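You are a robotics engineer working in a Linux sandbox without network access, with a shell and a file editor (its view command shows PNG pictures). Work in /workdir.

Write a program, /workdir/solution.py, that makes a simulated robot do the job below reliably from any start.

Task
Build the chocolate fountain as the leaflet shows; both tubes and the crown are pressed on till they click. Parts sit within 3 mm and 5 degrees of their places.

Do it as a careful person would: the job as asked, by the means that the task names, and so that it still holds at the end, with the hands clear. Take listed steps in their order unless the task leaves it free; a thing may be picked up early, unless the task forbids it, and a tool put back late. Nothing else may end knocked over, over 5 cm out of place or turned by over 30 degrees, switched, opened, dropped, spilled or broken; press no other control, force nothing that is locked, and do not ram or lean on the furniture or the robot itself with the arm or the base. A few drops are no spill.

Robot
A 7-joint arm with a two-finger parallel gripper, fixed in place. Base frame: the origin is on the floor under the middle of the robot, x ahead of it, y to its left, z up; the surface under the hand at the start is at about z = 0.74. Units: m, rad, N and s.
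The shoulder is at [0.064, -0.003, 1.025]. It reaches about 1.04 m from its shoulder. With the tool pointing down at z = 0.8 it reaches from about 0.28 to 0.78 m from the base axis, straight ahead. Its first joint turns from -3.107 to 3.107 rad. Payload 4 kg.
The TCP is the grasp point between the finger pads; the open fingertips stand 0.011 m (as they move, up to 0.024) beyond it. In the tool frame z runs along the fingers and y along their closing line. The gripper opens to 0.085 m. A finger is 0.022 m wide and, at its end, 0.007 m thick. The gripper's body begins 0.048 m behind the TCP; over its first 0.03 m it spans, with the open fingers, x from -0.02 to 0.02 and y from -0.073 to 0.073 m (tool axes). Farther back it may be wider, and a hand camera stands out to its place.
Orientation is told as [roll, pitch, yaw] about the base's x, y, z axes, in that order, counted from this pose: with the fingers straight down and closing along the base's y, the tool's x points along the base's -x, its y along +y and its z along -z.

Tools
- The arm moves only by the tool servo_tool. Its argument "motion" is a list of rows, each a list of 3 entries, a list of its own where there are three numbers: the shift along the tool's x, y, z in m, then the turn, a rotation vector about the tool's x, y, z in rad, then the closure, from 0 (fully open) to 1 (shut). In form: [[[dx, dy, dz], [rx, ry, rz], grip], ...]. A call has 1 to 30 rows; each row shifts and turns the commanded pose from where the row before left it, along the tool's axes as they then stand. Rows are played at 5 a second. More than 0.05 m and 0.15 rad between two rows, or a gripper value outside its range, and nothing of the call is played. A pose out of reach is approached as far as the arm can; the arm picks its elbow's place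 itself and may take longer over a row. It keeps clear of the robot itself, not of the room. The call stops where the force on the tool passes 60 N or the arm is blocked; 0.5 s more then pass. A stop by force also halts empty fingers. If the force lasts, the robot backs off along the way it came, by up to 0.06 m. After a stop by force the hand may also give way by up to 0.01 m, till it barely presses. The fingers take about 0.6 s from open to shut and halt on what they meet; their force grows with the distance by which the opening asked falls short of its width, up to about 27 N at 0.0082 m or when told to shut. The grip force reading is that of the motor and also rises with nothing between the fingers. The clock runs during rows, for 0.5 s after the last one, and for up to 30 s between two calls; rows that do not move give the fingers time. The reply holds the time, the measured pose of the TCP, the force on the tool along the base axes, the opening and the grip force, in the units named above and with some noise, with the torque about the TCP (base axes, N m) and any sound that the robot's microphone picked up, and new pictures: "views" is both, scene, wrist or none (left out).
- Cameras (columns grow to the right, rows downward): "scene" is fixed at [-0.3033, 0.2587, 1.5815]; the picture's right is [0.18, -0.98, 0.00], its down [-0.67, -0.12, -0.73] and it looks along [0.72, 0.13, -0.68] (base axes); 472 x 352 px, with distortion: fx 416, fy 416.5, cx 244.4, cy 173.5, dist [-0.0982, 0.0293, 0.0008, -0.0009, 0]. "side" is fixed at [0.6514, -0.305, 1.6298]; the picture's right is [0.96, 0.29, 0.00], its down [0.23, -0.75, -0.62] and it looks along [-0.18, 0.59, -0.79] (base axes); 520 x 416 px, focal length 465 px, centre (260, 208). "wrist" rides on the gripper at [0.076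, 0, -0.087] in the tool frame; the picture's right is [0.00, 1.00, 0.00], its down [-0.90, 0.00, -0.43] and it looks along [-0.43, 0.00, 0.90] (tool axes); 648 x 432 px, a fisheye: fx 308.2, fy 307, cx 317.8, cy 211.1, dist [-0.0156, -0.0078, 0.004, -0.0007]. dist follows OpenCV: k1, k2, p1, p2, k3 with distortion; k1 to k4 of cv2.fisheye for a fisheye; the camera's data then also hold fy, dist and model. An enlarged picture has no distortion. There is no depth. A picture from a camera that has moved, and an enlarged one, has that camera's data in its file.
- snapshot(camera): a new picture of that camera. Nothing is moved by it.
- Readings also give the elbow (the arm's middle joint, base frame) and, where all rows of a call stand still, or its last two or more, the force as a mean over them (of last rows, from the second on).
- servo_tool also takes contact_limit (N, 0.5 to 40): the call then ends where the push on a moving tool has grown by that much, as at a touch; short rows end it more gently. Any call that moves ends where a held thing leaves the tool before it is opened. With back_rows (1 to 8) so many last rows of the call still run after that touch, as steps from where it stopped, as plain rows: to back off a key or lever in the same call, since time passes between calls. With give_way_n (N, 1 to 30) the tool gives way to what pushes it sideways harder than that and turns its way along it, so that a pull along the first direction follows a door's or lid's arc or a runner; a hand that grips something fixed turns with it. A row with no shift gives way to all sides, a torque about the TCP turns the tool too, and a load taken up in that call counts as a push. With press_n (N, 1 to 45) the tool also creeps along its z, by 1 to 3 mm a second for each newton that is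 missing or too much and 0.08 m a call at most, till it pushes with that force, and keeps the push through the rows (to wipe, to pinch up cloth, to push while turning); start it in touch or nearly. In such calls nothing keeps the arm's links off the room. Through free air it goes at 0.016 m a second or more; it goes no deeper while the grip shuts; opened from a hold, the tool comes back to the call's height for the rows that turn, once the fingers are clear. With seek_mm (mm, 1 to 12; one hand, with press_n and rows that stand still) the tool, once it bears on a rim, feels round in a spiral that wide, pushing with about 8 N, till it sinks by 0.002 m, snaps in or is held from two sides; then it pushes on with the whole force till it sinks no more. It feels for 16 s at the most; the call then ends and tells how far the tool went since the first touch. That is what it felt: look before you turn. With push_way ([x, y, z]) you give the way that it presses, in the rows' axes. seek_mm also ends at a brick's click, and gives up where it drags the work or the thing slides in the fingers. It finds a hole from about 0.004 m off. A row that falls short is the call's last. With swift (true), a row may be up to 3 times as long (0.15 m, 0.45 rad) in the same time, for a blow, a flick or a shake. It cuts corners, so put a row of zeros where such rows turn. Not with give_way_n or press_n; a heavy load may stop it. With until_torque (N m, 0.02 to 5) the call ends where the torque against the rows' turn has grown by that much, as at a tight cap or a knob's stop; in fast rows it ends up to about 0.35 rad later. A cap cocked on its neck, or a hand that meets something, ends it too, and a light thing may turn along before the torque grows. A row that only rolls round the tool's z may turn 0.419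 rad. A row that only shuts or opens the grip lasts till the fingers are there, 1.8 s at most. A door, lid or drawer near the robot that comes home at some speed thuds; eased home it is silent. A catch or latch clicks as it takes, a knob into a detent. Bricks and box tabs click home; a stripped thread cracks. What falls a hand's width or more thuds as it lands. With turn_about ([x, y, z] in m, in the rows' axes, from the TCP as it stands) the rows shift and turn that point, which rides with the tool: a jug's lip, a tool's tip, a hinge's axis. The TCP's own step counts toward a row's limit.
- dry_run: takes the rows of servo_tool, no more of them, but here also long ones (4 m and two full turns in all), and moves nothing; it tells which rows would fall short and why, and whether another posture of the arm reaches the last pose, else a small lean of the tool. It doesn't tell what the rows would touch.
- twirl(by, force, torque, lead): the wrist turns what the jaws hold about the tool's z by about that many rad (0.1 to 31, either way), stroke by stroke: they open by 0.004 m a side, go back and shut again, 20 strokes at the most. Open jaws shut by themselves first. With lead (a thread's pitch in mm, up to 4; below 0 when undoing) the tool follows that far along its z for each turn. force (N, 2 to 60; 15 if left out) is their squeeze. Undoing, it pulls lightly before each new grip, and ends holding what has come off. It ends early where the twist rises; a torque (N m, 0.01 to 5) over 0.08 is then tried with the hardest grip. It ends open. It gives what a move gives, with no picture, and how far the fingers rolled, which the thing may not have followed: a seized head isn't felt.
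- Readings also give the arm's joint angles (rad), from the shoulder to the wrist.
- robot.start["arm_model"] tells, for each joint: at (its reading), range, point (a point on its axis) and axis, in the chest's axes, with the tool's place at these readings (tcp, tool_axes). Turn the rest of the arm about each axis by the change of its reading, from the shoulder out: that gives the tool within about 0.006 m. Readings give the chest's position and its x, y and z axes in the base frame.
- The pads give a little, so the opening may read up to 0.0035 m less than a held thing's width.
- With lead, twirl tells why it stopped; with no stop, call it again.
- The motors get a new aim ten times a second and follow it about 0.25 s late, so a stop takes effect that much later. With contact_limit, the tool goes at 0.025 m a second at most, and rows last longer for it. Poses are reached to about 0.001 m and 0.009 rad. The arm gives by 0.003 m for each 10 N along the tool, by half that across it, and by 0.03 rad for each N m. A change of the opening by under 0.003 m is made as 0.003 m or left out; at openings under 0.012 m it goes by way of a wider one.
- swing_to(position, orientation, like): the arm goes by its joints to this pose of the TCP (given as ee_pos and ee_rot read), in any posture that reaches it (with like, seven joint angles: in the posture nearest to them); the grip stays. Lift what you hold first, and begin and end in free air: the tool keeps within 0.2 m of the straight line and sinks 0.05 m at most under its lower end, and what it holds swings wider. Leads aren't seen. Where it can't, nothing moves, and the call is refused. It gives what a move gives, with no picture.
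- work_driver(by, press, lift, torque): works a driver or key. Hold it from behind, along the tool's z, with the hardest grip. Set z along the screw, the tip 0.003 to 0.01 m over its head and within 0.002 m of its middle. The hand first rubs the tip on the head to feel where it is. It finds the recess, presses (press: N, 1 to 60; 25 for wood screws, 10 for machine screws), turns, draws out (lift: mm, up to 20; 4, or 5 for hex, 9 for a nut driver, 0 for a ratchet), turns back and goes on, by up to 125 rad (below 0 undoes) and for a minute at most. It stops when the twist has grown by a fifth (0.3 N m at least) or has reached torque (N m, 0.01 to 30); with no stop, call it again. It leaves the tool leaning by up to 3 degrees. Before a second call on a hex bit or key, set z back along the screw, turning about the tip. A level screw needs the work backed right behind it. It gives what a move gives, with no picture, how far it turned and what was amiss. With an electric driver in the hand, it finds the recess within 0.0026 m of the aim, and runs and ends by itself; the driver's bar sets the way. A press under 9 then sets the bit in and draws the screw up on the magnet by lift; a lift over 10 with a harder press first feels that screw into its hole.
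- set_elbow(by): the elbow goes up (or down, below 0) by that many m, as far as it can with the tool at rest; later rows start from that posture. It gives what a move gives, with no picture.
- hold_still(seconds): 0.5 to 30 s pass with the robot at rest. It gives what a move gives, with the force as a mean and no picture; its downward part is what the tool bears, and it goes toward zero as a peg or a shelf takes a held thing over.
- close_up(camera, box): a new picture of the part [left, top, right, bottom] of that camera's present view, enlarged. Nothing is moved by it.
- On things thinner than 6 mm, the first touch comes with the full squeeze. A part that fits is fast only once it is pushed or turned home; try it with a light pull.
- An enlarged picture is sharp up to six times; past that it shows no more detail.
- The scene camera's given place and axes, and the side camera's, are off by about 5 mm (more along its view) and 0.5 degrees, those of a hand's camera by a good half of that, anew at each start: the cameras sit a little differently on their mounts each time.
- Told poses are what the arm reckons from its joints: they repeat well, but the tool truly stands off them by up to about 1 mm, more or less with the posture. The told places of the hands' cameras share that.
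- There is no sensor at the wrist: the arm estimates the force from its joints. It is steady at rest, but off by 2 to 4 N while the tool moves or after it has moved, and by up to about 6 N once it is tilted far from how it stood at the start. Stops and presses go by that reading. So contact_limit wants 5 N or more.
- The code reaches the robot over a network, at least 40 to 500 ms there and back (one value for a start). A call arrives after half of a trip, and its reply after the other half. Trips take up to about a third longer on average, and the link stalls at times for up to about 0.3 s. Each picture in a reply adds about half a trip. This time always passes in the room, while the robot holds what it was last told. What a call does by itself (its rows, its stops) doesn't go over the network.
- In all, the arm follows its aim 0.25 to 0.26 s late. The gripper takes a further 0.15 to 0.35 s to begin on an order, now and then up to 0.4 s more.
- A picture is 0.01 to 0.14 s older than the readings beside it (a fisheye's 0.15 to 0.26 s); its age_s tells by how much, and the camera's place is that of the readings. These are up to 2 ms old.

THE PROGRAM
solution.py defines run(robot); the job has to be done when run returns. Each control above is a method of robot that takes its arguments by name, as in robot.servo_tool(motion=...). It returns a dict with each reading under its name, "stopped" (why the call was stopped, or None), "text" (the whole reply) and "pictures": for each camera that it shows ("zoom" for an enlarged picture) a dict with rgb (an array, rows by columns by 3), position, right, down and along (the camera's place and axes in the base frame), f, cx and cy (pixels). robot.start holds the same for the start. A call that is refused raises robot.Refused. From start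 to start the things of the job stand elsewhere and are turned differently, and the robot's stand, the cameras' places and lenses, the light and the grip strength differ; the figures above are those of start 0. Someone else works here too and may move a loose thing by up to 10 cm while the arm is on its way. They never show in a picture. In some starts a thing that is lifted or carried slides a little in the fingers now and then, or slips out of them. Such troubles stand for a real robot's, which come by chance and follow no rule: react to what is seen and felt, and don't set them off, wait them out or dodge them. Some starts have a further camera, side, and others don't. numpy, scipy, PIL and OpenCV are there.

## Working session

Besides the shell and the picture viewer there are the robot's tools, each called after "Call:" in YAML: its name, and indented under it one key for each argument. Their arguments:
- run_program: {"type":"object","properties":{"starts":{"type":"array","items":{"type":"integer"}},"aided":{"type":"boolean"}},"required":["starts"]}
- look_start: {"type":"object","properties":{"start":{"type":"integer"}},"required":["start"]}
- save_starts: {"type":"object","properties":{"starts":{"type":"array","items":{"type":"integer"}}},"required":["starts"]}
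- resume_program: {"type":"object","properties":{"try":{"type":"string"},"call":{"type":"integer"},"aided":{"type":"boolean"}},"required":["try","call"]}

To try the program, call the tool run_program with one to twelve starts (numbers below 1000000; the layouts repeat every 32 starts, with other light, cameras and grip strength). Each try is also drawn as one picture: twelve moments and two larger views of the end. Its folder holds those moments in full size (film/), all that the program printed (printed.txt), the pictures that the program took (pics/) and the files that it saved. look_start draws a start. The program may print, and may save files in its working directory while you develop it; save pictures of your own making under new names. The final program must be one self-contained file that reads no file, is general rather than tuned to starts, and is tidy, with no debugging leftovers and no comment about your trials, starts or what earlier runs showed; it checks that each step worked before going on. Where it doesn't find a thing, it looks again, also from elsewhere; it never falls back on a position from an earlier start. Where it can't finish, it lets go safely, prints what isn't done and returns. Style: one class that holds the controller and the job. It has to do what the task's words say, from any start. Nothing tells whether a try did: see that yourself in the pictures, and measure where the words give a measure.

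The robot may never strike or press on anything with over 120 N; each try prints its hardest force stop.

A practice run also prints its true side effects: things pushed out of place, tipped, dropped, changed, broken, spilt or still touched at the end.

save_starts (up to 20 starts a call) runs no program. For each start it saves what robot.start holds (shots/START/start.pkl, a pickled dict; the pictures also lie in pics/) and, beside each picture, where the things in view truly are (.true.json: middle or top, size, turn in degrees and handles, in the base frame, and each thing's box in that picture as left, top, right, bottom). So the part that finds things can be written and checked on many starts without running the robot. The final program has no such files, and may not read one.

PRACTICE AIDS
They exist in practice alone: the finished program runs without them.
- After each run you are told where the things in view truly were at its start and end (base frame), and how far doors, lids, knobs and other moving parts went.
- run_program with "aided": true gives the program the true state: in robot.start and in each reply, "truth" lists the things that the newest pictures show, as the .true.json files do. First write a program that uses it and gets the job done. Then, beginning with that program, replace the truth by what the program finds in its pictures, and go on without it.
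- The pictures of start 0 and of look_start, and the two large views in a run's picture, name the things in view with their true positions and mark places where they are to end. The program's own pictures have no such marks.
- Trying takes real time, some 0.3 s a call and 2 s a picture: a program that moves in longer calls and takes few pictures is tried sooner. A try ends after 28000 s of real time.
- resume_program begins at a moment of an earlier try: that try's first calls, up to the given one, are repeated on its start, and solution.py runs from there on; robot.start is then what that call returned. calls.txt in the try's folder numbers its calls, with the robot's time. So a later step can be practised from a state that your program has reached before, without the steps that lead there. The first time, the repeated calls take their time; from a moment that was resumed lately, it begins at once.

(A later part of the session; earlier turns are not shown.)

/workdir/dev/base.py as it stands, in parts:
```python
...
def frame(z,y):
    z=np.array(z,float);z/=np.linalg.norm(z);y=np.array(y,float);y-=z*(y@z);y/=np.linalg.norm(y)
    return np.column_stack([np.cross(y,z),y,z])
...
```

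```bash
cd /workdir; cat > dev/p1_geom.py <<'E'
"""Builds the chocolate fountain, finding every part with the hand camera."""
from types import SimpleNamespace

import cv2
import numpy as np
from scipy.ndimage import maximum_filter, maximum_filter1d, uniform_filter1d
from scipy.spatial.transform import Rotation

MM = 0.001
DEG = np.pi / 180
TABLE = 0.74
X, Y, Z = np.eye(3)


# ---------------------------------------------------------------- poses (4 x 4, may be stacked)

def shift(vector):
    vector = np.asarray(vector, float)
    pose = np.tile(np.eye(4), vector.shape[:-1] + (1, 1))
    pose[..., :3, 3] = vector
    return pose


def turn(axis, angle=1.0):
    vector = np.asarray(angle, float)[..., None] * axis
    pose = shift(0 * vector)
    pose[..., :3, :3] = Rotation.from_rotvec(vector.reshape(-1, 3)).as_matrix().reshape(vector.shape + (3,))
    return pose


def carry(pose, points):
    return points @ np.swapaxes(pose[..., :3, :3], -1, -2) + pose[..., None, :3, 3]


def rotvec(pose):
    return Rotation.from_matrix(pose[:3, :3]).as_rotvec()


def twisted(pose, twist, pivot):
    """The pose turned by twist[3:] about the pivot and shifted by twist[:3]."""
    return shift(pivot + twist[:3]) @ turn(twist[3:]) @ shift(-pivot) @ pose


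def norm(vectors):
    return np.linalg.norm(vectors, axis=-1)


inv = np.linalg.inv


# ---------------------------------------------------------------- shapes

def circle(radius, height, count):
    angle = np.arange(count) * 2 * np.pi / count
    return np.column_stack([radius * np.cos(angle), radius * np.sin(angle), np.full(count, height)])


def strand(points):
    """Edge samples (middles and directions) of a line through the points."""
    points = np.asarray(points, float)
    step = np.diff(points, axis=0)
    return np.hstack([points[:-1] + step / 2, step / norm(step)[:, None]])


def square(side, height, count):
    corners = circle(side / np.sqrt(2), height, 8)[[1, 3, 5, 7, 1]]
    return np.vstack([strand(np.linspace(a, b, count + 1)) for a, b in zip(corners, corners[1:])])


def helix(radius, start, end, pitch, phase):
    height = np.linspace(start, end, round(20 * (end - start) / pitch))
    angle = phase + 2 * np.pi * (height - start) / pitch
    return strand(np.column_stack([radius * np.cos(angle), radius * np.sin(angle), height]))


def shape(name, profile, wires=(), envelope=None, **facts):
    """A turned part: its (radius, height) profile, counter-clockwise, and further edges, all in mm."""
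    profile = np.array(profile, float) * MM
    step = np.roll(profile, -1, axis=0) - profile
    normal = np.column_stack([step[:, 1], -step[:, 0]]) / norm(step)[:, None]
    before = np.roll(normal, 1, axis=0)
    rings, lifts = [np.zeros((0, 6))], [np.zeros((0, 3))]
    for (radius, height), a, b in zip(profile, normal, before):
        if radius > 0 and a @ b < np.cos(20 * DEG):
            count = int(300 * np.sqrt(radius))
            unit = circle(1, 0, count)
            rings.append(np.hstack([circle(radius, height, count), np.cross(Z, unit)]))
            lifts.append(circle(*(a + b), count))
    for wire in wires:
        rings.append(wire * [MM, MM, MM, 1, 1, 1])
        lifts.append(np.zeros((len(wire), 3)))
    hull = profile if envelope is None else np.array(envelope, float) * MM
    cloud = [circle(r, z, 3 + int(r / 0.0015))
             for a, b in zip(hull, np.roll(hull, -1, axis=0))
             for r, z in np.linspace(a, b, 1 + int(norm(b - a) / 0.009), endpoint=False)]
    radius, height = hull.max(axis=0)
    return SimpleNamespace(name=name, profile=profile, step=step, normal=normal, edges=np.vstack(rings),
                           lifts=np.vstack(lifts), cloud=np.vstack(cloud), radius=radius, height=height,
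                           middle=height / 2 * Z, **facts)


def middle(part, pose):
    return pose[:3, :3] @ part.middle + pose[:3, 3]


def resting(part, place, tilt=0.0, yaw=0.0):
    """The pose of a part that lies on the table with its middle over the place."""
    pose = turn(Z, yaw) @ turn(Y, tilt) @ shift(-part.middle)
    return shift([place[0], place[1], TABLE - carry(pose, part.cloud)[:, 2].min()]) @ pose


def outline(part, pose, eye):
    """Points and directions of the edges that the part shows to the eye, its own cover aside."""
    eye = carry(inv(pose), eye[None])[0]
    edges, lifts = [part.edges], [part.lifts]
    for start, step, (out, up) in zip(part.profile, part.step, part.normal):
        graze = (start[0] - up * (eye[2] - start[1]) / max(out, 1e-6)) / max(np.hypot(*eye[:2]), 1e-6)
        count = int(norm(step) / 0.003)
        if out > 0.05 and abs(graze) < 1 and count:
            for angle in np.arctan2(eye[1], eye[0]) + np.arccos(graze) * np.array([-1, 1]):
                plane = np.array([[np.cos(angle), np.sin(angle), 0], Z])
                edges.append(strand(np.linspace(start, start + step, count + 1) @ plane))
                lifts.append(np.tile([out, up] @ plane, (count, 1)))
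    edges, lifts = np.vstack(edges), np.vstack(lifts)
    edges = edges[~covered(part, edges[:, :3] + 1e-4 * lifts, eye)]
    return carry(pose, edges[:, :3]), edges[:, 3:] @ pose[:3, :3].T


def covered(part, points, eye):
    """Which points (in the part's frame) the part's turned surface hides from the eye."""
    ray = eye - points
    out, up = part.normal.T
    radius = (part.normal * part.profile).sum(axis=1) - up * points[:, 2:]
    growth = -up * ray[:, 2:]
    a = out ** 2 * (ray[:, :2] ** 2).sum(axis=1)[:, None] - growth ** 2
    b = out ** 2 * (points * ray)[:, :2].sum(axis=1)[:, None] - radius * growth
    c = out ** 2 * (points[:, :2] ** 2).sum(axis=1)[:, None] - radius ** 2
    root = np.sqrt(np.maximum(b * b - a * c, 0))
    hidden = np.zeros(len(points), bool)
    for sign in (-1, 1):
        t = (sign * root - b) / np.where(np.abs(a) < 1e-15, 1e-15, a)
        hit = points[:, None] + t[..., None] * ray[:, None]
        offset = np.stack([norm(hit[..., :2]), hit[..., 2]], axis=-1) - part.profile
        along = (offset * part.step).sum(axis=-1) / norm(part.step) ** 2
        on_face = (np.abs((offset * part.normal).sum(axis=-1)) < 1e-6) & (along >= 0) & (along <= 1)
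        hidden |= (on_face & (t > 0) & (t < 1)).any(axis=1)
    return hidden


def hand_boxes(gap):
    """The hand as boxes (low and high corner) in the tool frame."""
    half = gap / 2 / MM
    tip = 24 - 13 * (gap / 0.085) ** 3
    finger = np.array([[[-11, half, tip - 30], [11, half + 8, tip]],
                       [[-14, half, tip - 46], [14, half + 18, tip - 30]],
                       [[-20, half, -48], [20, half + 34, tip - 46]]])
    body = [[[-20, -73, -100], [20, 73, -48]], [[-42, -42, -350], [42, 42, -78]],
            [[-58, -17, -128], [-36, 17, -87]], [[40, -15, -135], [100, 15, -85]],
            [[20, -46, -175], [83, 46, -135]]]
    return np.vstack([finger, np.sort(finger * [1, -1, 1], axis=1), body]) * MM


def behind(boxes, points, eye):
    """Which points the boxes hide from the eye."""
    t = (boxes[:, None] - eye) / (points - eye + 1e-12)[None, :, None]
    enter, leave = t.min(axis=2).max(axis=-1), t.max(axis=2).min(axis=-1)
    return ((enter < leave) & (enter < 1) & (leave > 0)).any(axis=0)
E
cat > dev/p3_vision.py <<'E'


# ---------------------------------------------------------------- pictures

def camera_pose(picture):
    pose = shift(picture['position'])
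    pose[:3, :3] = Rotation.from_matrix(np.column_stack([picture[k] for k in ('right', 'down', 'along')])).as_matrix()
    return pose


def make_view(picture, mount):
    """A picture with its lens, its corrected pose and its colour gradients."""
    fisheye = picture.get('model') == 'fisheye'
    rgb = cv2.GaussianBlur(np.asarray(picture['rgb'], np.float32), (0, 0), 0.7 if fisheye else 1.2)
    down, right = np.gradient(rgb, axis=(0, 1))
    tensor = np.dstack([(a * b).sum(axis=2) for a, b in ((right, right), (right, down), (down, down))])
    grain = max(np.sqrt(np.median(tensor[..., 0] + tensor[..., 2])), 0.4)
    return SimpleNamespace(pose=camera_pose(picture) @ mount, rgb=rgb, tensor=tensor / np.float32(grain ** 2),
                           focal=np.array([picture['f'], picture.get('fy') or picture['f']]),
                           centre=np.array([picture['cx'], picture['cy']]), size=np.array(rgb.shape[1::-1]),
                           lens=picture['dist'] if fisheye else None)


def project(view, points):
    ray = (points - view.pose[:3, 3]) @ view.pose[:3, :3]
    if view.lens is None:
        return ray[..., :2] / np.maximum(ray[..., 2:], 1e-3) * view.focal + view.centre
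    off = norm(ray[..., :2]) + 1e-12
    angle = np.arctan2(off, ray[..., 2])
    angle = angle * np.polyval([*view.lens[::-1], 1], np.minimum(angle, 1.2) ** 2)
    return ray[..., :2] * (angle / off)[..., None] * view.focal + view.centre


def in_frame(view, pixels):
    inside = ((pixels > 2) & (pixels < view.size - 3)).all(axis=-1)
    return inside if view.lens is None else inside & (norm((pixels - view.centre) / view.focal) < 1.0)


def sample(image, pixels):
    return cv2.remap(image, pixels.astype(np.float32), None, cv2.INTER_LINEAR)


def find_edges(view, points, directions, reach):
    """Looks across each model edge; gives the normals, the strength of the edges met and their offsets."""
    pixels = project(view, points)
    along = project(view, points + 1e-4 * directions) - pixels
    u, v = (along / (norm(along)[:, None] + 1e-12)).T
    normals = np.column_stack([-v, u])
    offsets = np.arange(-reach, reach + 1.0)
    xx, xy, yy = sample(view.tensor, pixels[:, None] + offsets[:, None] * normals[:, None]).transpose(2, 1, 0)
    across = np.maximum(xx * v * v - 2 * xy * u * v + yy * u * u, 0)
    strength = np.maximum(np.sqrt(across) - 2 * np.sqrt(np.maximum(xx + yy - across, 0)) - 0.5, 0).T
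    across = np.sqrt(across).T
    left, right = np.roll(across, 1, axis=1), np.roll(across, -1, axis=1)
    peak = (across > left) & (across >= right)
    peak[:, [0, -1]] = False
    offsets = offsets + peak * (right - left) / (2 * np.maximum(2 * across - left - right, 1e-6))
    return normals, peak * strength / (strength + 1.5), offsets


def slopes(view, points, normals, pivot, freedom):
    """How far each edge moves across itself in the picture for each of the allowed twists."""
    moves = freedom[:, None, :3] + np.cross(freedom[:, None, 3:], points - pivot)
    return ((project(view, points + 1e-3 * moves) - project(view, points)) * normals).sum(axis=-1).T * 1e3


def match(view, shown, pose, pivot, freedom):
    """Moves a model till its edges lie on the picture's.

    shown(pose) gives the model's visible edges. The rows of freedom are the twists about the pivot by which
    the pose may be off. Gives the pose, the share of the edges that were met and the pose's spread.
    """
    random = np.random.default_rng(0)
    state = np.zeros(len(freedom))
    prior = np.eye(len(freedom))
    width, rounds = np.inf, 0
    while rounds < 4:
        points, directions = shown(twisted(pose, state @ freedom, pivot))
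        if len(points) < 16:
            return SimpleNamespace(pose=pose, score=0.0, count=0, spread=prior)
        normals, strength, offsets = find_edges(view, points, directions, 4)
        slope = slopes(view, points, normals, pivot, freedom)
        width = min(width / 2.2, np.sqrt((slope ** 2).sum(axis=1).mean()))
        if width > 1:
            reach, blur = int(2.5 * width) + 3, int(width / 5) * 2 + 3
            strength = find_edges(view, points, directions, reach)[1]
            strength = uniform_filter1d(maximum_filter1d(strength, blur), blur)
            spread = inv(slope.T @ slope / (len(points) * width ** 2) + prior)
            steps = random.multivariate_normal(0 * state, spread, 300 * len(state))
            steps[0] = 0
            column = np.clip(np.rint(steps @ slope.T) + reach, 0, 2 * reach).astype(int)
            merit = strength[np.arange(len(points)), column].mean(axis=1) - 0.002 * norm(state + steps) ** 2
            state = state + steps[merit.argmax()]
            continue
        rounds += 1
        pull = strength * np.exp(-(offsets / (3.0 - 0.4 * rounds)) ** 2)
        pick = np.arange(len(points)), pull.argmax(axis=1)
        weight = pull[pick] * 40 / len(points)
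        spread = inv(slope.T @ (slope * weight[:, None]) + prior)
        state = state + spread @ (slope.T @ (weight * offsets[pick]) - state)
    return SimpleNamespace(pose=twisted(pose, state @ freedom, pivot), score=pull[pick].mean(), count=len(points),
                           spread=spread)


def freedom(x=0.0, y=0.0, z=0.0, roll=0.0, pitch=0.0, yaw=0.0, frame=np.eye(4)):
    """Twists along and about a frame's axes, in mm and degrees."""
    sizes = np.array([x * MM, y * MM, z * MM, roll * DEG, pitch * DEG, yaw * DEG])
    return (np.diag(sizes) @ np.kron(np.eye(2), frame[:3, :3].T))[sizes > 0]
E
cat > dev/dv.py <<'E'
import sys,json,glob,os,time,pickle
import numpy as np, cv2
def load(p):
    p=p[:-4] if p.endswith('.png') else p
    c=json.load(open(p+'.json')); c['rgb']=cv2.imread(p+'.png')[:,:,::-1].copy(); return c
def draw(view,pts,project,col=(0,255,0),im=None,r=10):
    im=view.rgb[:,:,::-1].astype(np.uint8).copy() if im is None else im
    for u in project(view,pts):
        if np.abs(u).max()<5000: cv2.circle(im,tuple(int(a*8) for a in u),r,col,-1,cv2.LINE_AA,3)
    return im
def tile(ims,cols,scale=1,out='/workdir/dev/t.png'):
    h=max(i.shape[0] for i in ims);w=max(i.shape[1] for i in ims);o=[]
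    for i in ims:
        c=np.zeros((h,w,3),np.uint8);c[:i.shape[0],:i.shape[1]]=i
        o.append(cv2.resize(c,None,fx=scale,fy=scale,interpolation=cv2.INTER_AREA))
    while len(o)%cols:o.append(o[0]*0)
    cv2.imwrite(out,np.vstack([np.hstack(o[i:i+cols]) for i in range(0,len(o),cols)]))
def label(im,t,s=1.0):
    cv2.putText(im,t,(4,int(28*s)),0,s,(0,255,255),2); return im
E
cat > dev/m3.py <<'E'
import sys; sys.path.insert(0,'/workdir/dev')
from dv import *
exec(open('/workdir/dev/p1_geom.py').read()+open('/workdir/dev/p3_vision.py').read())
from scipy.optimize import least_squares
xc=np.array([2.43,-.045,-.75,.144,.987,-.467])
mount=shift(xc[:3]*MM)@turn(xc[3:]*3e-3)
V=lambda i:make_view(load('/workdir/runs/005_start14/pics/%03d_zoom'%i),mount)
T={t['name']:t for f in glob.glob('/workdir/shots/14/pics/*.true.json') for t in json.load(open(f))['things']}
def base(q): return shape('base',[(0,0),(q[0],0),(q[1],q[2]),(q[3],q[4]),(10,q[4]),(10,q[5]),(8,q[6]),(0,q[6])],wires=[square(q[7],q[8],5),square(q[9],q[10],4)])
def auger(q): return shape('auger',[(0,0),(q[0],0),(q[0],q[1]),(4.5,q[1]),(4.5,q[2]),(q[3],133),(0,133)],wires=[helix(12.5,q[4]+d,q[4]+d+99,q[5],q[6]*DEG) for d in(0,q[7])])
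def stand(q): return shape('stand',[(0,0),(1,0),(0,1)],wires=[square(70,24,12),square(q[0],24,5)])
if __name__=='__main__':
    print(T['white auger'],T['fountain base'])
    ims=[]
    b=base([75,70,54,62,62,80,82,7.5,95,4.5,98]); P=shift([*T['fountain base']['centre'][:2],.74])@turn(Z,T['fountain base']['yaw']*DEG)
    for i in (40,41,46,47):
        v=V(i); ims.append(draw(v,outline(b,P,v.pose[:3,3])[0],project))
    a=auger([8.5,19,131,3,20,22,0,1.5]); s=stand([20]); P=shift([*T['white auger']['centre'][:2],.74])@turn(Z,T['white auger']['yaw']*DEG)
    for i in (5,10,11,12):
        v=V(i); im=draw(v,outline(a,P@shift([0,0,.008]),v.pose[:3,3])[0],project); ims.append(draw(v,outline(s,P,v.pose[:3,3])[0],project,(255,0,0),im))
    tile(ims,4,.62)
E
python dev/m3.py
```

```text
{'name': 'white auger', 'centre': [0.095, 0.537, 0.814], 'size': [0.025, 0.025, 0.133], 'yaw': -71.0, 'tilt': 0, 'foot_top_z': [0.748, 0.881], 'box': [189, 94, 197, 119]} {'name': 'fountain base', 'centre': [0.4, 0.316, 0.789], 'size': [0.15, 0.15, 0.098], 'yaw': -34.0, 'tilt': 0, 'foot_top_z': [0.74, 0.838], 'box': [219, 149, 259, 185]}
```

View /workdir/dev/t.png

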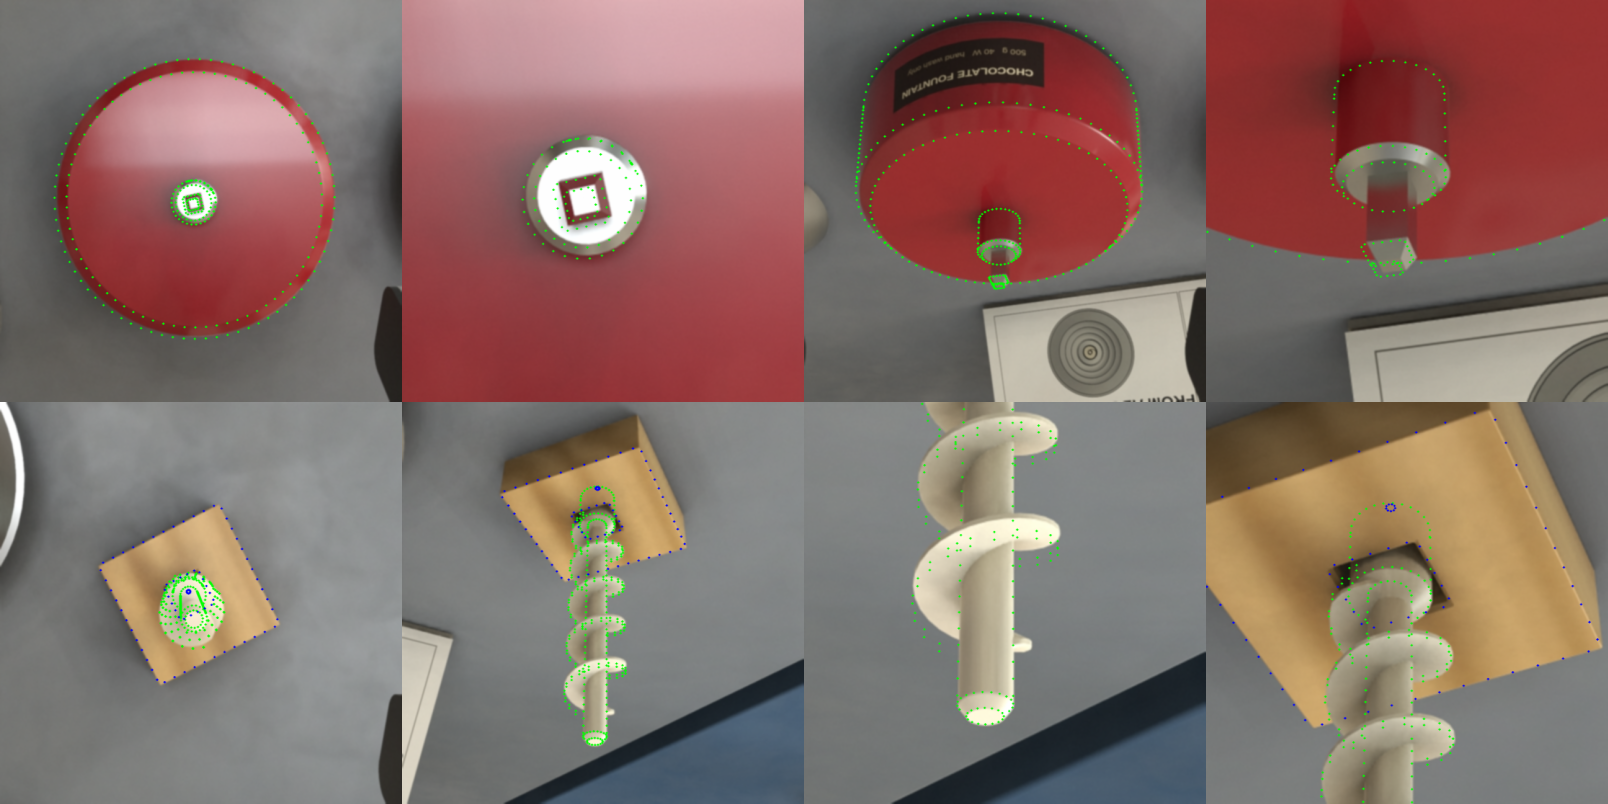

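```bash
cd /workdir; cat > dev/bundle.py <<'E'
import sys; sys.path.insert(0,'/workdir/dev')
from dv import *
exec(open('/workdir/dev/p1_geom.py').read()+open('/workdir/dev/p3_vision.py').read())
from scipy.spatial import cKDTree
def bundle(P,obs,widths=(6,4,3,2,1.5,1.5,1.2)):
    """P: name->[values, sigmas]; obs: (view, keys, fn(values dict)->(part,pose,mount))"""
    idx={};k=0
    for n,(v,s) in P.items(): idx[n]=slice(k,k+len(v));k+=len(v)
    x0=np.concatenate([np.array(v,float) for v,s in P.values()]);sg=np.concatenate([np.broadcast_to(s,len(v)) for v,s in P.values()]);x=x0.copy()
    def geo(o,x):
        view,keys,fn=o; part,pose,mount=fn(*[x[idx[k]] for k in keys])
        v=SimpleNamespace(**vars(view)); v.pose=view.pose@mount
        return v,outline(part,pose,v.pose[:3,3])
    for w in widths:
        H=np.diag(1/sg**2);g=(x0-x)/sg**2;S=[]
        for o in obs:
            v,(p,d)=geo(o,x);u=project(v,p);ok=in_frame(v,u);p,d,u=p[ok],d[ok],u[ok]
            n,s,off=find_edges(v,p,d,int(2*w)+2);pull=s*np.exp(-(off/w)**2);pk=np.arange(len(p)),pull.argmax(1);wt=pull[pk]*100/len(p);e=off[pk];S.append(pull[pk].mean())
            cols=[i for k in o[1] for i in range(idx[k].start,idx[k].stop)];J=[]
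            for i in cols:
                y=x.copy();y[i]+=.005;v2,(p2,_)=geo(o,y);dd,j=cKDTree(p2).query(p)
                J.append(((project(v2,p2[j])-u)*n).sum(1)/.005*(dd<1e-4))
            J=np.array(J).T;H[np.ix_(cols,cols)]+=J.T@(J*wt[:,None]);g[cols]+=J.T@(wt*e)
        x=x+np.linalg.solve(H,g)
    print('scores',np.round(S,2))
    return {n:x[i] for n,i in idx.items()},[geo(o,x) for o in obs]
mt=lambda m:shift(m[:3]*MM)@turn(m[3:]*3e-3)
def truth(k):
    return {t['name']:t for f in glob.glob(f'/workdir/shots/{k}/pics/*.true.json') for t in json.load(open(f))['things']}
def base(q): return shape('base',[(0,0),(q[0],0),(q[1],q[2]),(q[3],q[4]),(10,q[4]),(10,q[5]),(8,q[6]),(0,q[6])],wires=[square(q[7],q[8],5),square(q[9],q[10],4)])
def auger(q): return shape('auger',[(0,0),(q[0],0),(q[0],q[1]),(4.5,q[1]),(4.5,q[2]),(q[3],133),(0,133)],wires=[helix(q[8],20+d,119+d,q[5],q[6]*DEG) for d in(q[4],q[7])])
def stand(q): return shape('stand',[(0,0),(1,0),(0,1)],wires=[square(q[1],q[2],12),square(q[0],q[2],5)])
at=lambda t,p,z=0:shift(np.array([*t['centre'][:2],.74+z])+p[:3]*MM)@turn(Z,(t['yaw']+p[3])*DEG)
E
cat > dev/m4.py <<'E'
exec(open('/workdir/dev/bundle.py').read())
I=np.eye(4)
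V=lambda i:make_view(load('/workdir/runs/005_start14/pics/%03d_zoom'%i),I)
T=truth(14)
P={'m':[[2.43,-.045,-.75,.144,.987,-.467],.3],'b':[[74,70,54,62,62,80,82,7.5,94.5,4.5,98],1.],'pb':[[-.8,0,0,0],[1,1,.3,1]],'a':[[8.5,19,130.5,3,0,22,0,1.5,12.5],[1,1,1,1,.01,1,20,1,.3]],'s':[[20,70,24],1.],'pa':[[0,0,0,0],[1,1,.3,1]]}
obs=[]
for i in (40,41,46,47):
    P[i]=[[0,0,0,0,0,0],[.15,.15,.15,.05,.05,.05]]
    obs.append((V(i),['m','b','pb',i],lambda m,b,p,e:(base(b),at(T['fountain base'],p),mt(m+e))))
for i in (5,10,11,12):
    P[i]=[[0,0,0,0,0,0],[.15,.15,.15,.05,.05,.05]]
    obs.append((V(i),['m','a','pa',i],lambda m,b,p,e:(auger(b),at(T['white auger'],p,.008),mt(m+e))))
    obs.append((V(i),['m','s','pa',i],lambda m,b,p,e:(stand(b),at(T['white auger'],p),mt(m+e))))
for k in range(96,104):
    d='/workdir/runs/010_start%d/'%k;L=json.load(open(d+'log.json'));zs=sorted(glob.glob(d+'pics/*_zoom.png'))
    P['m%d'%k]=[[0]*6,[3,3,3,2,2,2]];P['p%d'%k]=[[0]*4,[.6,.6,.1,.5]];t=L['truth']['fountain base']
    for f in zs[-5:]:
        obs.append((make_view(load(f),I),['m%d'%k,'b','p%d'%k],lambda m,b,p,t=t:(base(b),at(t,p),mt(m))))
r,g=bundle(P,obs,(16,10,6,4,3,2,1.5,1.5,1.2))
np.set_printoptions(suppress=True,linewidth=200)
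for n in r: print(n,r[n].round(2))
tile([draw(v,p,project) for v,(p,d) in [g[i] for i in(2,3,6,8,12,13,15,18)]],4,.62)
E
time python dev/m4.py
```

```text
Traceback (most recent call last):
  File "/workdir/dev/m4.py", line 19, in <module>
    r,g=bundle(P,obs,(16,10,6,4,3,2,1.5,1.5,1.2))
        ~~~~~~^^^^^^^^^^^^^^^^^^^^^^^^^^^^^^^^^^^
  File "<string>", line 18, in bundle
  File "<string>", line 217, in find_edges
  File "<string>", line 207, in sample
cv2.error: OpenCV(4.12.0) /io/opencv/modules/imgproc/src/imgwarp.cpp:1703: error: (-215:Assertion failed) !_map1.empty() in function 'remap'


real	0m3.227s
user	0m2.930s
sys	0m0.432s
```

View /workdir/dev/t.png

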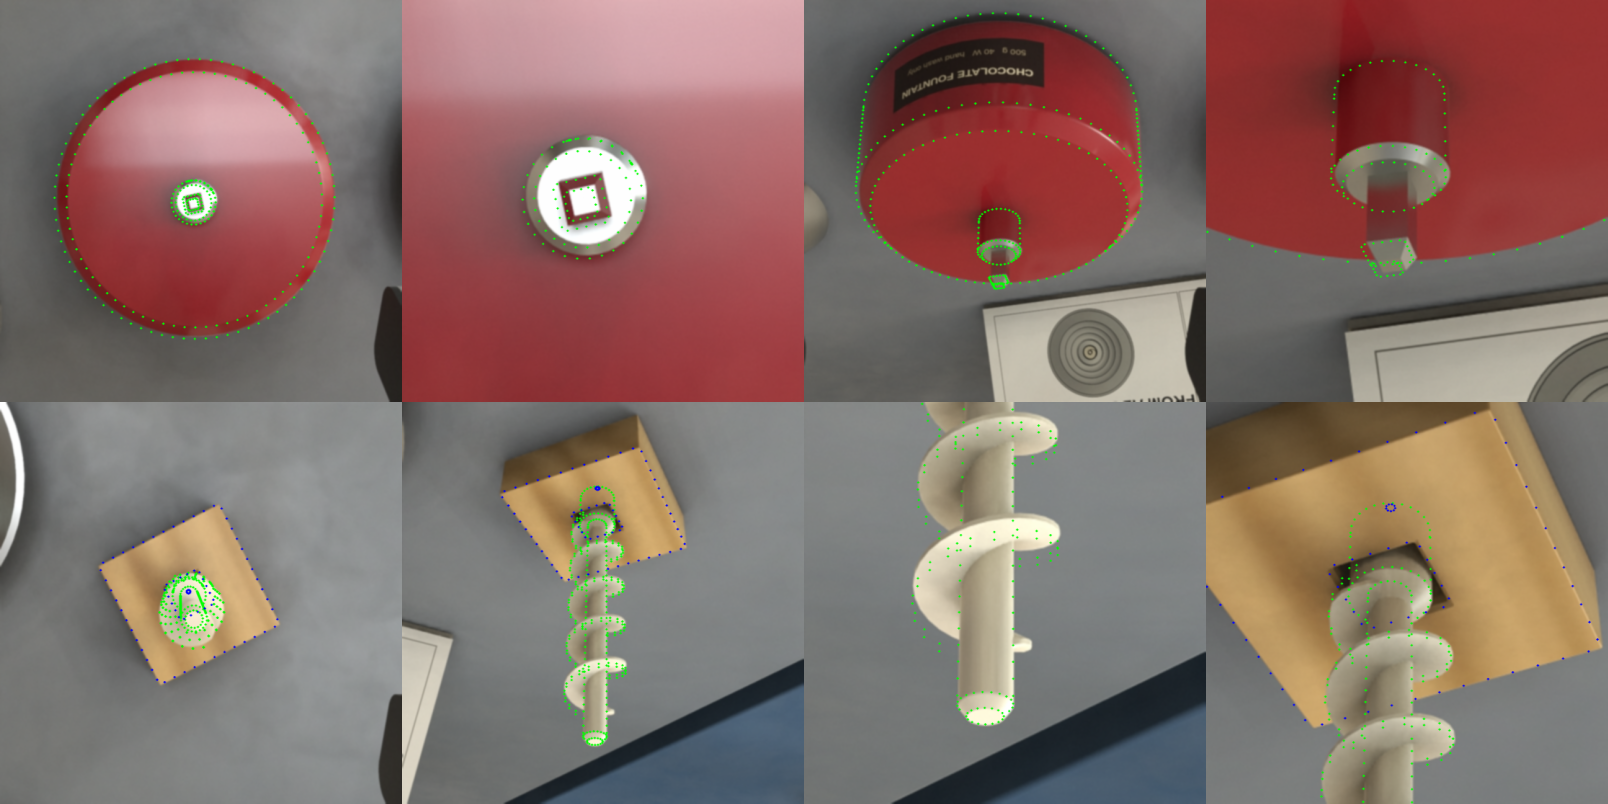

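```bash
cd /workdir; cat >> dev/p3_vision.py <<'E'


def solve_mount(cameras, spots):
    """The camera's true seat, from one point on the table as seen from several told camera poses.

    Gives the correction to the told pose, the point and the largest miss.
    """
    rows, values = [np.diag([0.1, 0.1, 0.1, 0.04, 0.04, 0.04, 0, 0, 0.5])], [np.r_[np.zeros(8), 0.5 * spots[0][2]]]
    for camera, spot in zip(cameras, spots):
        axes, seen = camera[:3, :3], carry(inv(camera), spot[None])[0]
        rows.append(np.hstack([axes, axes @ np.cross(np.eye(3), seen).T, -np.eye(3)]))
        values.append(-spot)
    values[0][8] = 0.5 * (TABLE + BASE_TOP)
    rows, values = np.vstack(rows), np.concatenate(values)
    result = np.linalg.lstsq(rows, values, rcond=None)[0]
    return shift(result[:3]) @ turn(result[3:6]), result[6:], np.abs(rows @ result - values)[9:].max()
E
sed -i 's/p,d,u=p\[ok\],d\[ok\],u\[ok\]/p,d,u=p[ok],d[ok],u[ok]\n            if len(p)<5: continue/' dev/bundle.py
cat >> dev/bundle.py <<'E'
BASE_TOP=.062
def shown_in(v,part):
    def f(T):
        p,d=outline(part,T,v.pose[:3,3]);ok=in_frame(v,project(v,p));return p[ok],d[ok]
    return f
def calib(k,b,verbose=True):
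    d='/workdir/runs/010_start%d/'%k;L=json.load(open(d+'log.json'));zs=sorted(glob.glob(d+'pics/*_zoom.png'));t=L['truth']['fountain base']
    C=[];S=[];sc=[]
    for f in zs[-5:]:
        v=make_view(load(f),np.eye(4));T=at(t,np.zeros(4));piv=T[:3,3]+BASE_TOP*Z
        m=match(v,shown_in(v,b),T,piv,freedom(5,5,4));C.append(v.pose);S.append(m.pose[:3,3]+BASE_TOP*Z);sc.append(m.score)
    M,p,miss=solve_mount(C,S)
    if verbose: print(k,np.round(sc,2),(M[:3,3]/MM).round(2),(rotvec(M)/DEG).round(2),'err',((p-[*t['centre'][:2],.802])/MM).round(2),'miss %.2f'%(miss/MM))
    return M
E
python - <<'E'
import re
s=open('/workdir/dev/m4.py').read()
s=s.replace("P['m%d'%k]=[[0]*6,","M=calib(k,base(P['b'][0]));P['m%d'%k]=[np.r_[M[:3,3]/MM,rotvec(M)/3e-3],").replace("(16,10,6,4,3,2,1.5,1.5,1.2)","(10,6,4,3,2,1.5,1.5,1.2)")
open('/workdir/dev/m4.py','w').write(s)
E
time python dev/m4.py
```

```text
96 [0.5  0.5  0.53 0.55 0.54] [-0.29  5.08 -3.82] [0.2  0.05 0.05] err [ 0.26  1.62 -0.22] miss 2.03
97 [0.47 0.45 0.46 0.52 0.52] [-1.03  2.16 -3.34] [ 0.06 -0.04  0.02] err [ 0.1  -0.09 -0.16] miss 1.07
98 [0.45 0.51 0.49 0.51 0.53] [-4.27  0.71 -3.46] [0.2  0.1  0.21] err [-0.31 -1.32 -0.14] miss 2.90
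99 [0.52 0.49 0.47 0.51 0.51] [-2.44 -0.96 -0.15] [0.23 0.03 0.1 ] err [ 0.44 -0.51  0.01] miss 1.94
100 [0.44 0.4  0.38 0.45 0.45] [ 0.39  4.6  -5.88] [0.71 0.09 0.04] err [-0.23 -1.33 -0.28] miss 2.39
101 [0.51 0.48 0.48 0.49 0.49] [ 0.25  0.88 -2.67] [ 0.03 -0.02 -0.02] err [-0.98  0.12 -0.12] miss 2.28
102 [0.47 0.48 0.44 0.48 0.52] [ 1.31  3.52 -8.17] [0.22 0.16 0.03] err [ 0.74 -0.57 -0.35] miss 2.18
103 [0.47 0.44 0.46 0.53 0.53] [-1.42  1.5   3.8 ] [0.54 0.12 0.11] err [-0.71  1.73  0.11] miss 1.79
scores [0.88 0.87 0.53 0.69 0.28 0.63 0.38 0.65 0.34 0.31 0.62 0.65 0.59 0.6
 0.7  0.67 0.39 0.58 0.49 0.71 0.7  0.62 0.66 0.61 0.7  0.71 0.57 0.55
 0.57 0.67 0.67 0.53 0.53 0.47 0.53 0.58 0.6  0.6  0.54 0.62 0.68 0.61
 0.58 0.56 0.62 0.67 0.62 0.54 0.59 0.64 0.7 ]
m [ 2.45  0.11 -0.53  0.04  0.69 -0.77]
b [72.17 68.76 55.75 61.88 62.31 80.24 82.33  7.04 95.19  4.1  98.25]
pb [-0.64  0.01 -0.31 -0.03]
a [  8.45  19.17 131.02   3.02   0.    21.49  -8.22   0.74  12.66]
s [20.   69.8  24.03]
pa [0.13 0.58 0.12 0.3 ]
40 [ 0.07 -0.04  0.05  0.    0.01  0.  ]
41 [ 0.04 -0.06  0.04  0.01  0.01  0.  ]
46 [-0.02  0.1  -0.01 -0.01 -0.    0.  ]
47 [-0.08  0.1  -0.02 -0.01 -0.    0.01]
5 [ 0.13 -0.   -0.02  0.01  0.01 -0.  ]
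10 [-0.01 -0.12  0.03  0.01 -0.   -0.  ]
11 [-0.03  0.01 -0.02 -0.   -0.01 -0.  ]
12 [-0.08  0.05  0.01 -0.01 -0.01 -0.01]
m96 [-0.21  4.64 -1.67  0.42  0.15  0.66]
p96 [0.06 1.52 0.   0.01]
m97 [-1.14  2.45 -0.52  0.55 -0.14  0.53]
p97 [ 0.09 -0.14  0.    0.04]
m98 [-4.66  0.53 -2.32  0.82  1.04  1.5 ]
p98 [-0.82 -1.07  0.   -0.05]
m99 [-2.6  -2.78  1.83 -1.05  0.4   0.62]
p99 [ 0.22 -0.47  0.    0.03]
m100 [ 0.57  2.12 -4.96  0.88  0.3   0.33]
p100 [-0.2  -1.4   0.    0.02]
m101 [-0.11  0.17 -0.34 -0.83  0.34 -0.39]
p101 [-1.    0.38  0.   -0.02]
m102 [ 1.28  2.84 -6.07  0.2   1.05 -0.47]
p102 [ 1.01 -0.64  0.    0.03]
m103 [-1.43  0.26  5.66  1.47  0.62  1.48]
p103 [-0.93  1.8   0.01  0.03]
real	0m25.848s
user	0m25.283s
sys	0m0.472s
```

```bash
cd /workdir; cat > dev/m5.py <<'E'
exec(open('/workdir/dev/bundle.py').read())
np.set_printoptions(suppress=True,linewidth=200)
b=base([72,69,55.7,62,62,80,82,7,95,4,98])
for k in range(96,108): calib(k,b)
k=98
d='/workdir/runs/010_start%d/'%k;L=json.load(open(d+'log.json'));zs=sorted(glob.glob(d+'pics/*_zoom.png'));t=L['truth']['fountain base']
ims=[];M=calib(k,b)
for f in zs[-5:]:
    v=make_view(load(f),M);T=at(t,np.zeros(4));piv=T[:3,3]+BASE_TOP*Z
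    t0=time.time();m=match(v,shown_in(v,b),T,piv,freedom(5,5,4));print(v.pose[:3,3].round(3),v.pose[:3,0].round(2),((m.pose-T)[:3,3]/MM).round(2),m.score,time.time()-t0)
    ims.append(draw(v,outline(b,m.pose,v.pose[:3,3])[0],project))
tile(ims[:3],3,.8)
E
python dev/m5.py; cat runs/010_start98/printed.txt | tail -12 | cut -c1-200
```

```text
96 [0.73 0.71 0.7  0.78 0.78] [-0.22  4.34 -2.19] [0.02 0.04 0.04] err [ 0.13  1.46 -0.15] miss 0.48
97 [0.62 0.63 0.57 0.73 0.72] [-1.03  2.19 -1.12] [ 0.05 -0.03  0.02] err [ 0.13 -0.08 -0.08] miss 0.44
98 [0.6  0.65 0.66 0.72 0.71] [-4.33  0.37 -2.82] [0.12 0.12 0.19] err [-0.77 -1.12 -0.11] miss 0.57
99 [0.66 0.68 0.61 0.73 0.73] [-2.46 -2.48  1.07] [-0.13  0.04  0.09] err [ 0.23 -0.44  0.08] miss 0.42
100 [0.57 0.55 0.51 0.61 0.66] [ 0.42  1.91 -5.37] [0.13 0.09 0.03] err [-0.2  -1.4  -0.22] miss 0.27
101 [0.65 0.62 0.61 0.67 0.69] [ 0.19  0.14 -0.98] [-0.15 -0.01 -0.02] err [-1.    0.33 -0.04] miss 0.43
102 [0.61 0.62 0.59 0.67 0.71] [ 1.37  2.73 -6.4 ] [0.04 0.15 0.02] err [ 0.99 -0.64 -0.28] miss 0.37
103 [0.6  0.61 0.61 0.73 0.71] [-1.41  0.08  4.92] [0.2  0.12 0.11] err [-0.94  1.78  0.18] miss 0.23
104 [0.65 0.63 0.57 0.65 0.72] [ 0.76 -0.24  1.06] [-0.03  0.17  0.07] err [-0.39 -1.69  0.04] miss 0.27
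105 [0.67 0.69 0.63 0.73 0.74] [1.41 0.43 2.56] [ 0.21  0.01 -0.04] err [0.34 1.39 0.09] miss 0.55
106 [0.64 0.64 0.62 0.67 0.7 ] [0.69 0.85 3.15] [-0.19 -0.07 -0.06] err [-0.62 -0.    0.1 ] miss 0.47
107 [0.69 0.64 0.63 0.66 0.75] [-2.34  2.82 -3.44] [-0.2  -0.33 -0.09] err [ 0.6  -0.46 -0.18] miss 0.47
98 [0.6  0.65 0.66 0.72 0.71] [-4.33  0.37 -2.82] [0.12 0.12 0.19] err [-0.77 -1.12 -0.11] miss 0.57
[0.464 0.438 0.999] [-0.87 -0.5   0.  ] [-0.82 -1.22  0.33] 0.6452093576222088 0.022303342819213867
[0.463 0.568 0.999] [ 0.81 -0.58 -0.  ] [-0.68 -1.13 -0.25] 0.6852765981505214 0.02336716651916504
[0.347 0.514 0.999] [0.2  0.98 0.  ] [-0.65 -1.1  -0.19] 0.677016412673731 0.02324700355529785
[0.36  0.548 1.109] [0.65 0.76 0.01] [-0.86 -1.15 -0.76] 0.7383264308804751 0.023125171661376953
[0.49  0.466 1.109] [-0.52 -0.85  0.  ] [-0.84 -1.04  0.06] 0.7446928559918761 0.023067474365234375
move [0.423 0.504 1.04 ] -> [0.4236, 0.5039, 1.042] roterr 0.0048 [-0.2, -0.3, 0.4] None [0.887, 0.833, -0.199, 0.613, 0.15, 1.7, -1.058] t 22.6
move [0.423 0.504 0.91 ] -> [0.4226, 0.5036, 0.9084] roterr 0.0051 [-0.2, -1.7, -0.3] None [0.949, 0.855, 0.007, 0.981, 0.0, 1.307, -1.997] t 25.0
zoom [191.  66. 440. 315.] 2.24 times; it has an f, cx and cy of its own
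move [0.423 0.504 0.91 ] -> [0.422, 0.504, 0.9095] roterr 0.0054 [-1.8, 0.7, 1.0] None [0.766, 0.897, -0.442, 0.97, 0.349, 1.337, -0.187] t 30.2
zoom [195.  62. 445. 312.] 2.21 times; it has an f, cx and cy of its own
move [0.423 0.504 0.91 ] -> [0.4239, 0.5045, 0.9096] roterr 0.0028 [-0.1, -0.6, 0.5] None [0.641, 0.99, -0.834, 0.955, 0.677, 1.429, 1.649] t 35.2
zoom [193.  64. 443. 313.] 2.22 times; it has an f, cx and cy of its own
move [0.423 0.504 1.02 ] -> [0.4222, 0.5034, 1.021] roterr 0.0089 [-0.2, -0.5, 1.8] None [0.728, 0.895, -0.744, 0.693, 0.56, 1.679, 1.262] t 37.8
zoom [236.  67. 401. 233.] 3.52 times; it has an f, cx and cy of its own
move [0.423 0.504 1.02 ] -> [0.424, 0.5043, 1.0179] roterr 0.0062 [-0.7, -0.3, -1.3] None [0.833, 0.855, -0.363, 0.672, 0.271, 1.651, -0.857] t 42.9
move [0.423 0.504 1.02 ] -> [0.423, 0.5039, 1.0208] roterr 0.0028 [0.5, -0.3, 2.3] None [0.862, 0.831, -0.258, 0.693, 0.188, 1.63, -1.58] t 44.9
zoom [234.  66. 400. 231.] 3.49 times; it has an f, cx and cy of its own
```

```bash
cd /workdir; cat > dev/m6.py <<'E'
exec(open('/workdir/dev/bundle.py').read())
I=np.eye(4)
V=lambda i:make_view(load('/workdir/runs/005_start14/pics/%03d_zoom'%i),I)
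T=truth(14)
def auger(q): return shape('auger',[(0,0),(q[0],0),(q[0],q[1]),(4.5,q[1]),(4.5,q[2]),(q[3],133),(0,133)],wires=[helix(q[8],20+d,122+d,q[5],q[6]*DEG) for d in(q[4],q[7])])
P={'m':[[2.45,.11,-.53,.04,.69,-.77],.1],'a':[[8.5,19,131,3,-.6,21.5,-8,1.,12.5],[1,1,1,1,1,1,.01,1,.1]],'s':[[20,70,24],1.],'pa':[[0.1,.6,0.1,0.3],[1,1,.3,1]]}
obs=[]
for i in (5,10,11,12):
    P[i]=[[0,0,0,0,0,0],[.15,.15,.15,.05,.05,.05]]
    obs.append((V(i),['m','a','pa',i],lambda m,b,p,e:(auger(b),at(T['white auger'],p,.008),mt(m+e))))
    obs.append((V(i),['m','s','pa',i],lambda m,b,p,e:(stand(b),at(T['white auger'],p),mt(m+e))))
r,g=bundle(P,obs,(5,4,3,3,2,1.5,1.5,1.2))
np.set_printoptions(suppress=True,linewidth=200)
for n in ('a','s','pa'): print(n,r[n].round(2))
tile([draw(v,p,project) for v,(p,d) in [g[i] for i in(2,4,6)]],3,.85)
E
time python dev/m6.py
```

```text
scores [0.29 0.63 0.55 0.65 0.69 0.46 0.62]
a [  8.46  19.11 131.02   3.01   1.14  20.97  -8.     1.12  12.65]
s [20.   69.8  23.97]
pa [0.18 0.54 0.15 0.31]
real	0m2.541s
user	0m2.660s
sys	0m0.080s
```

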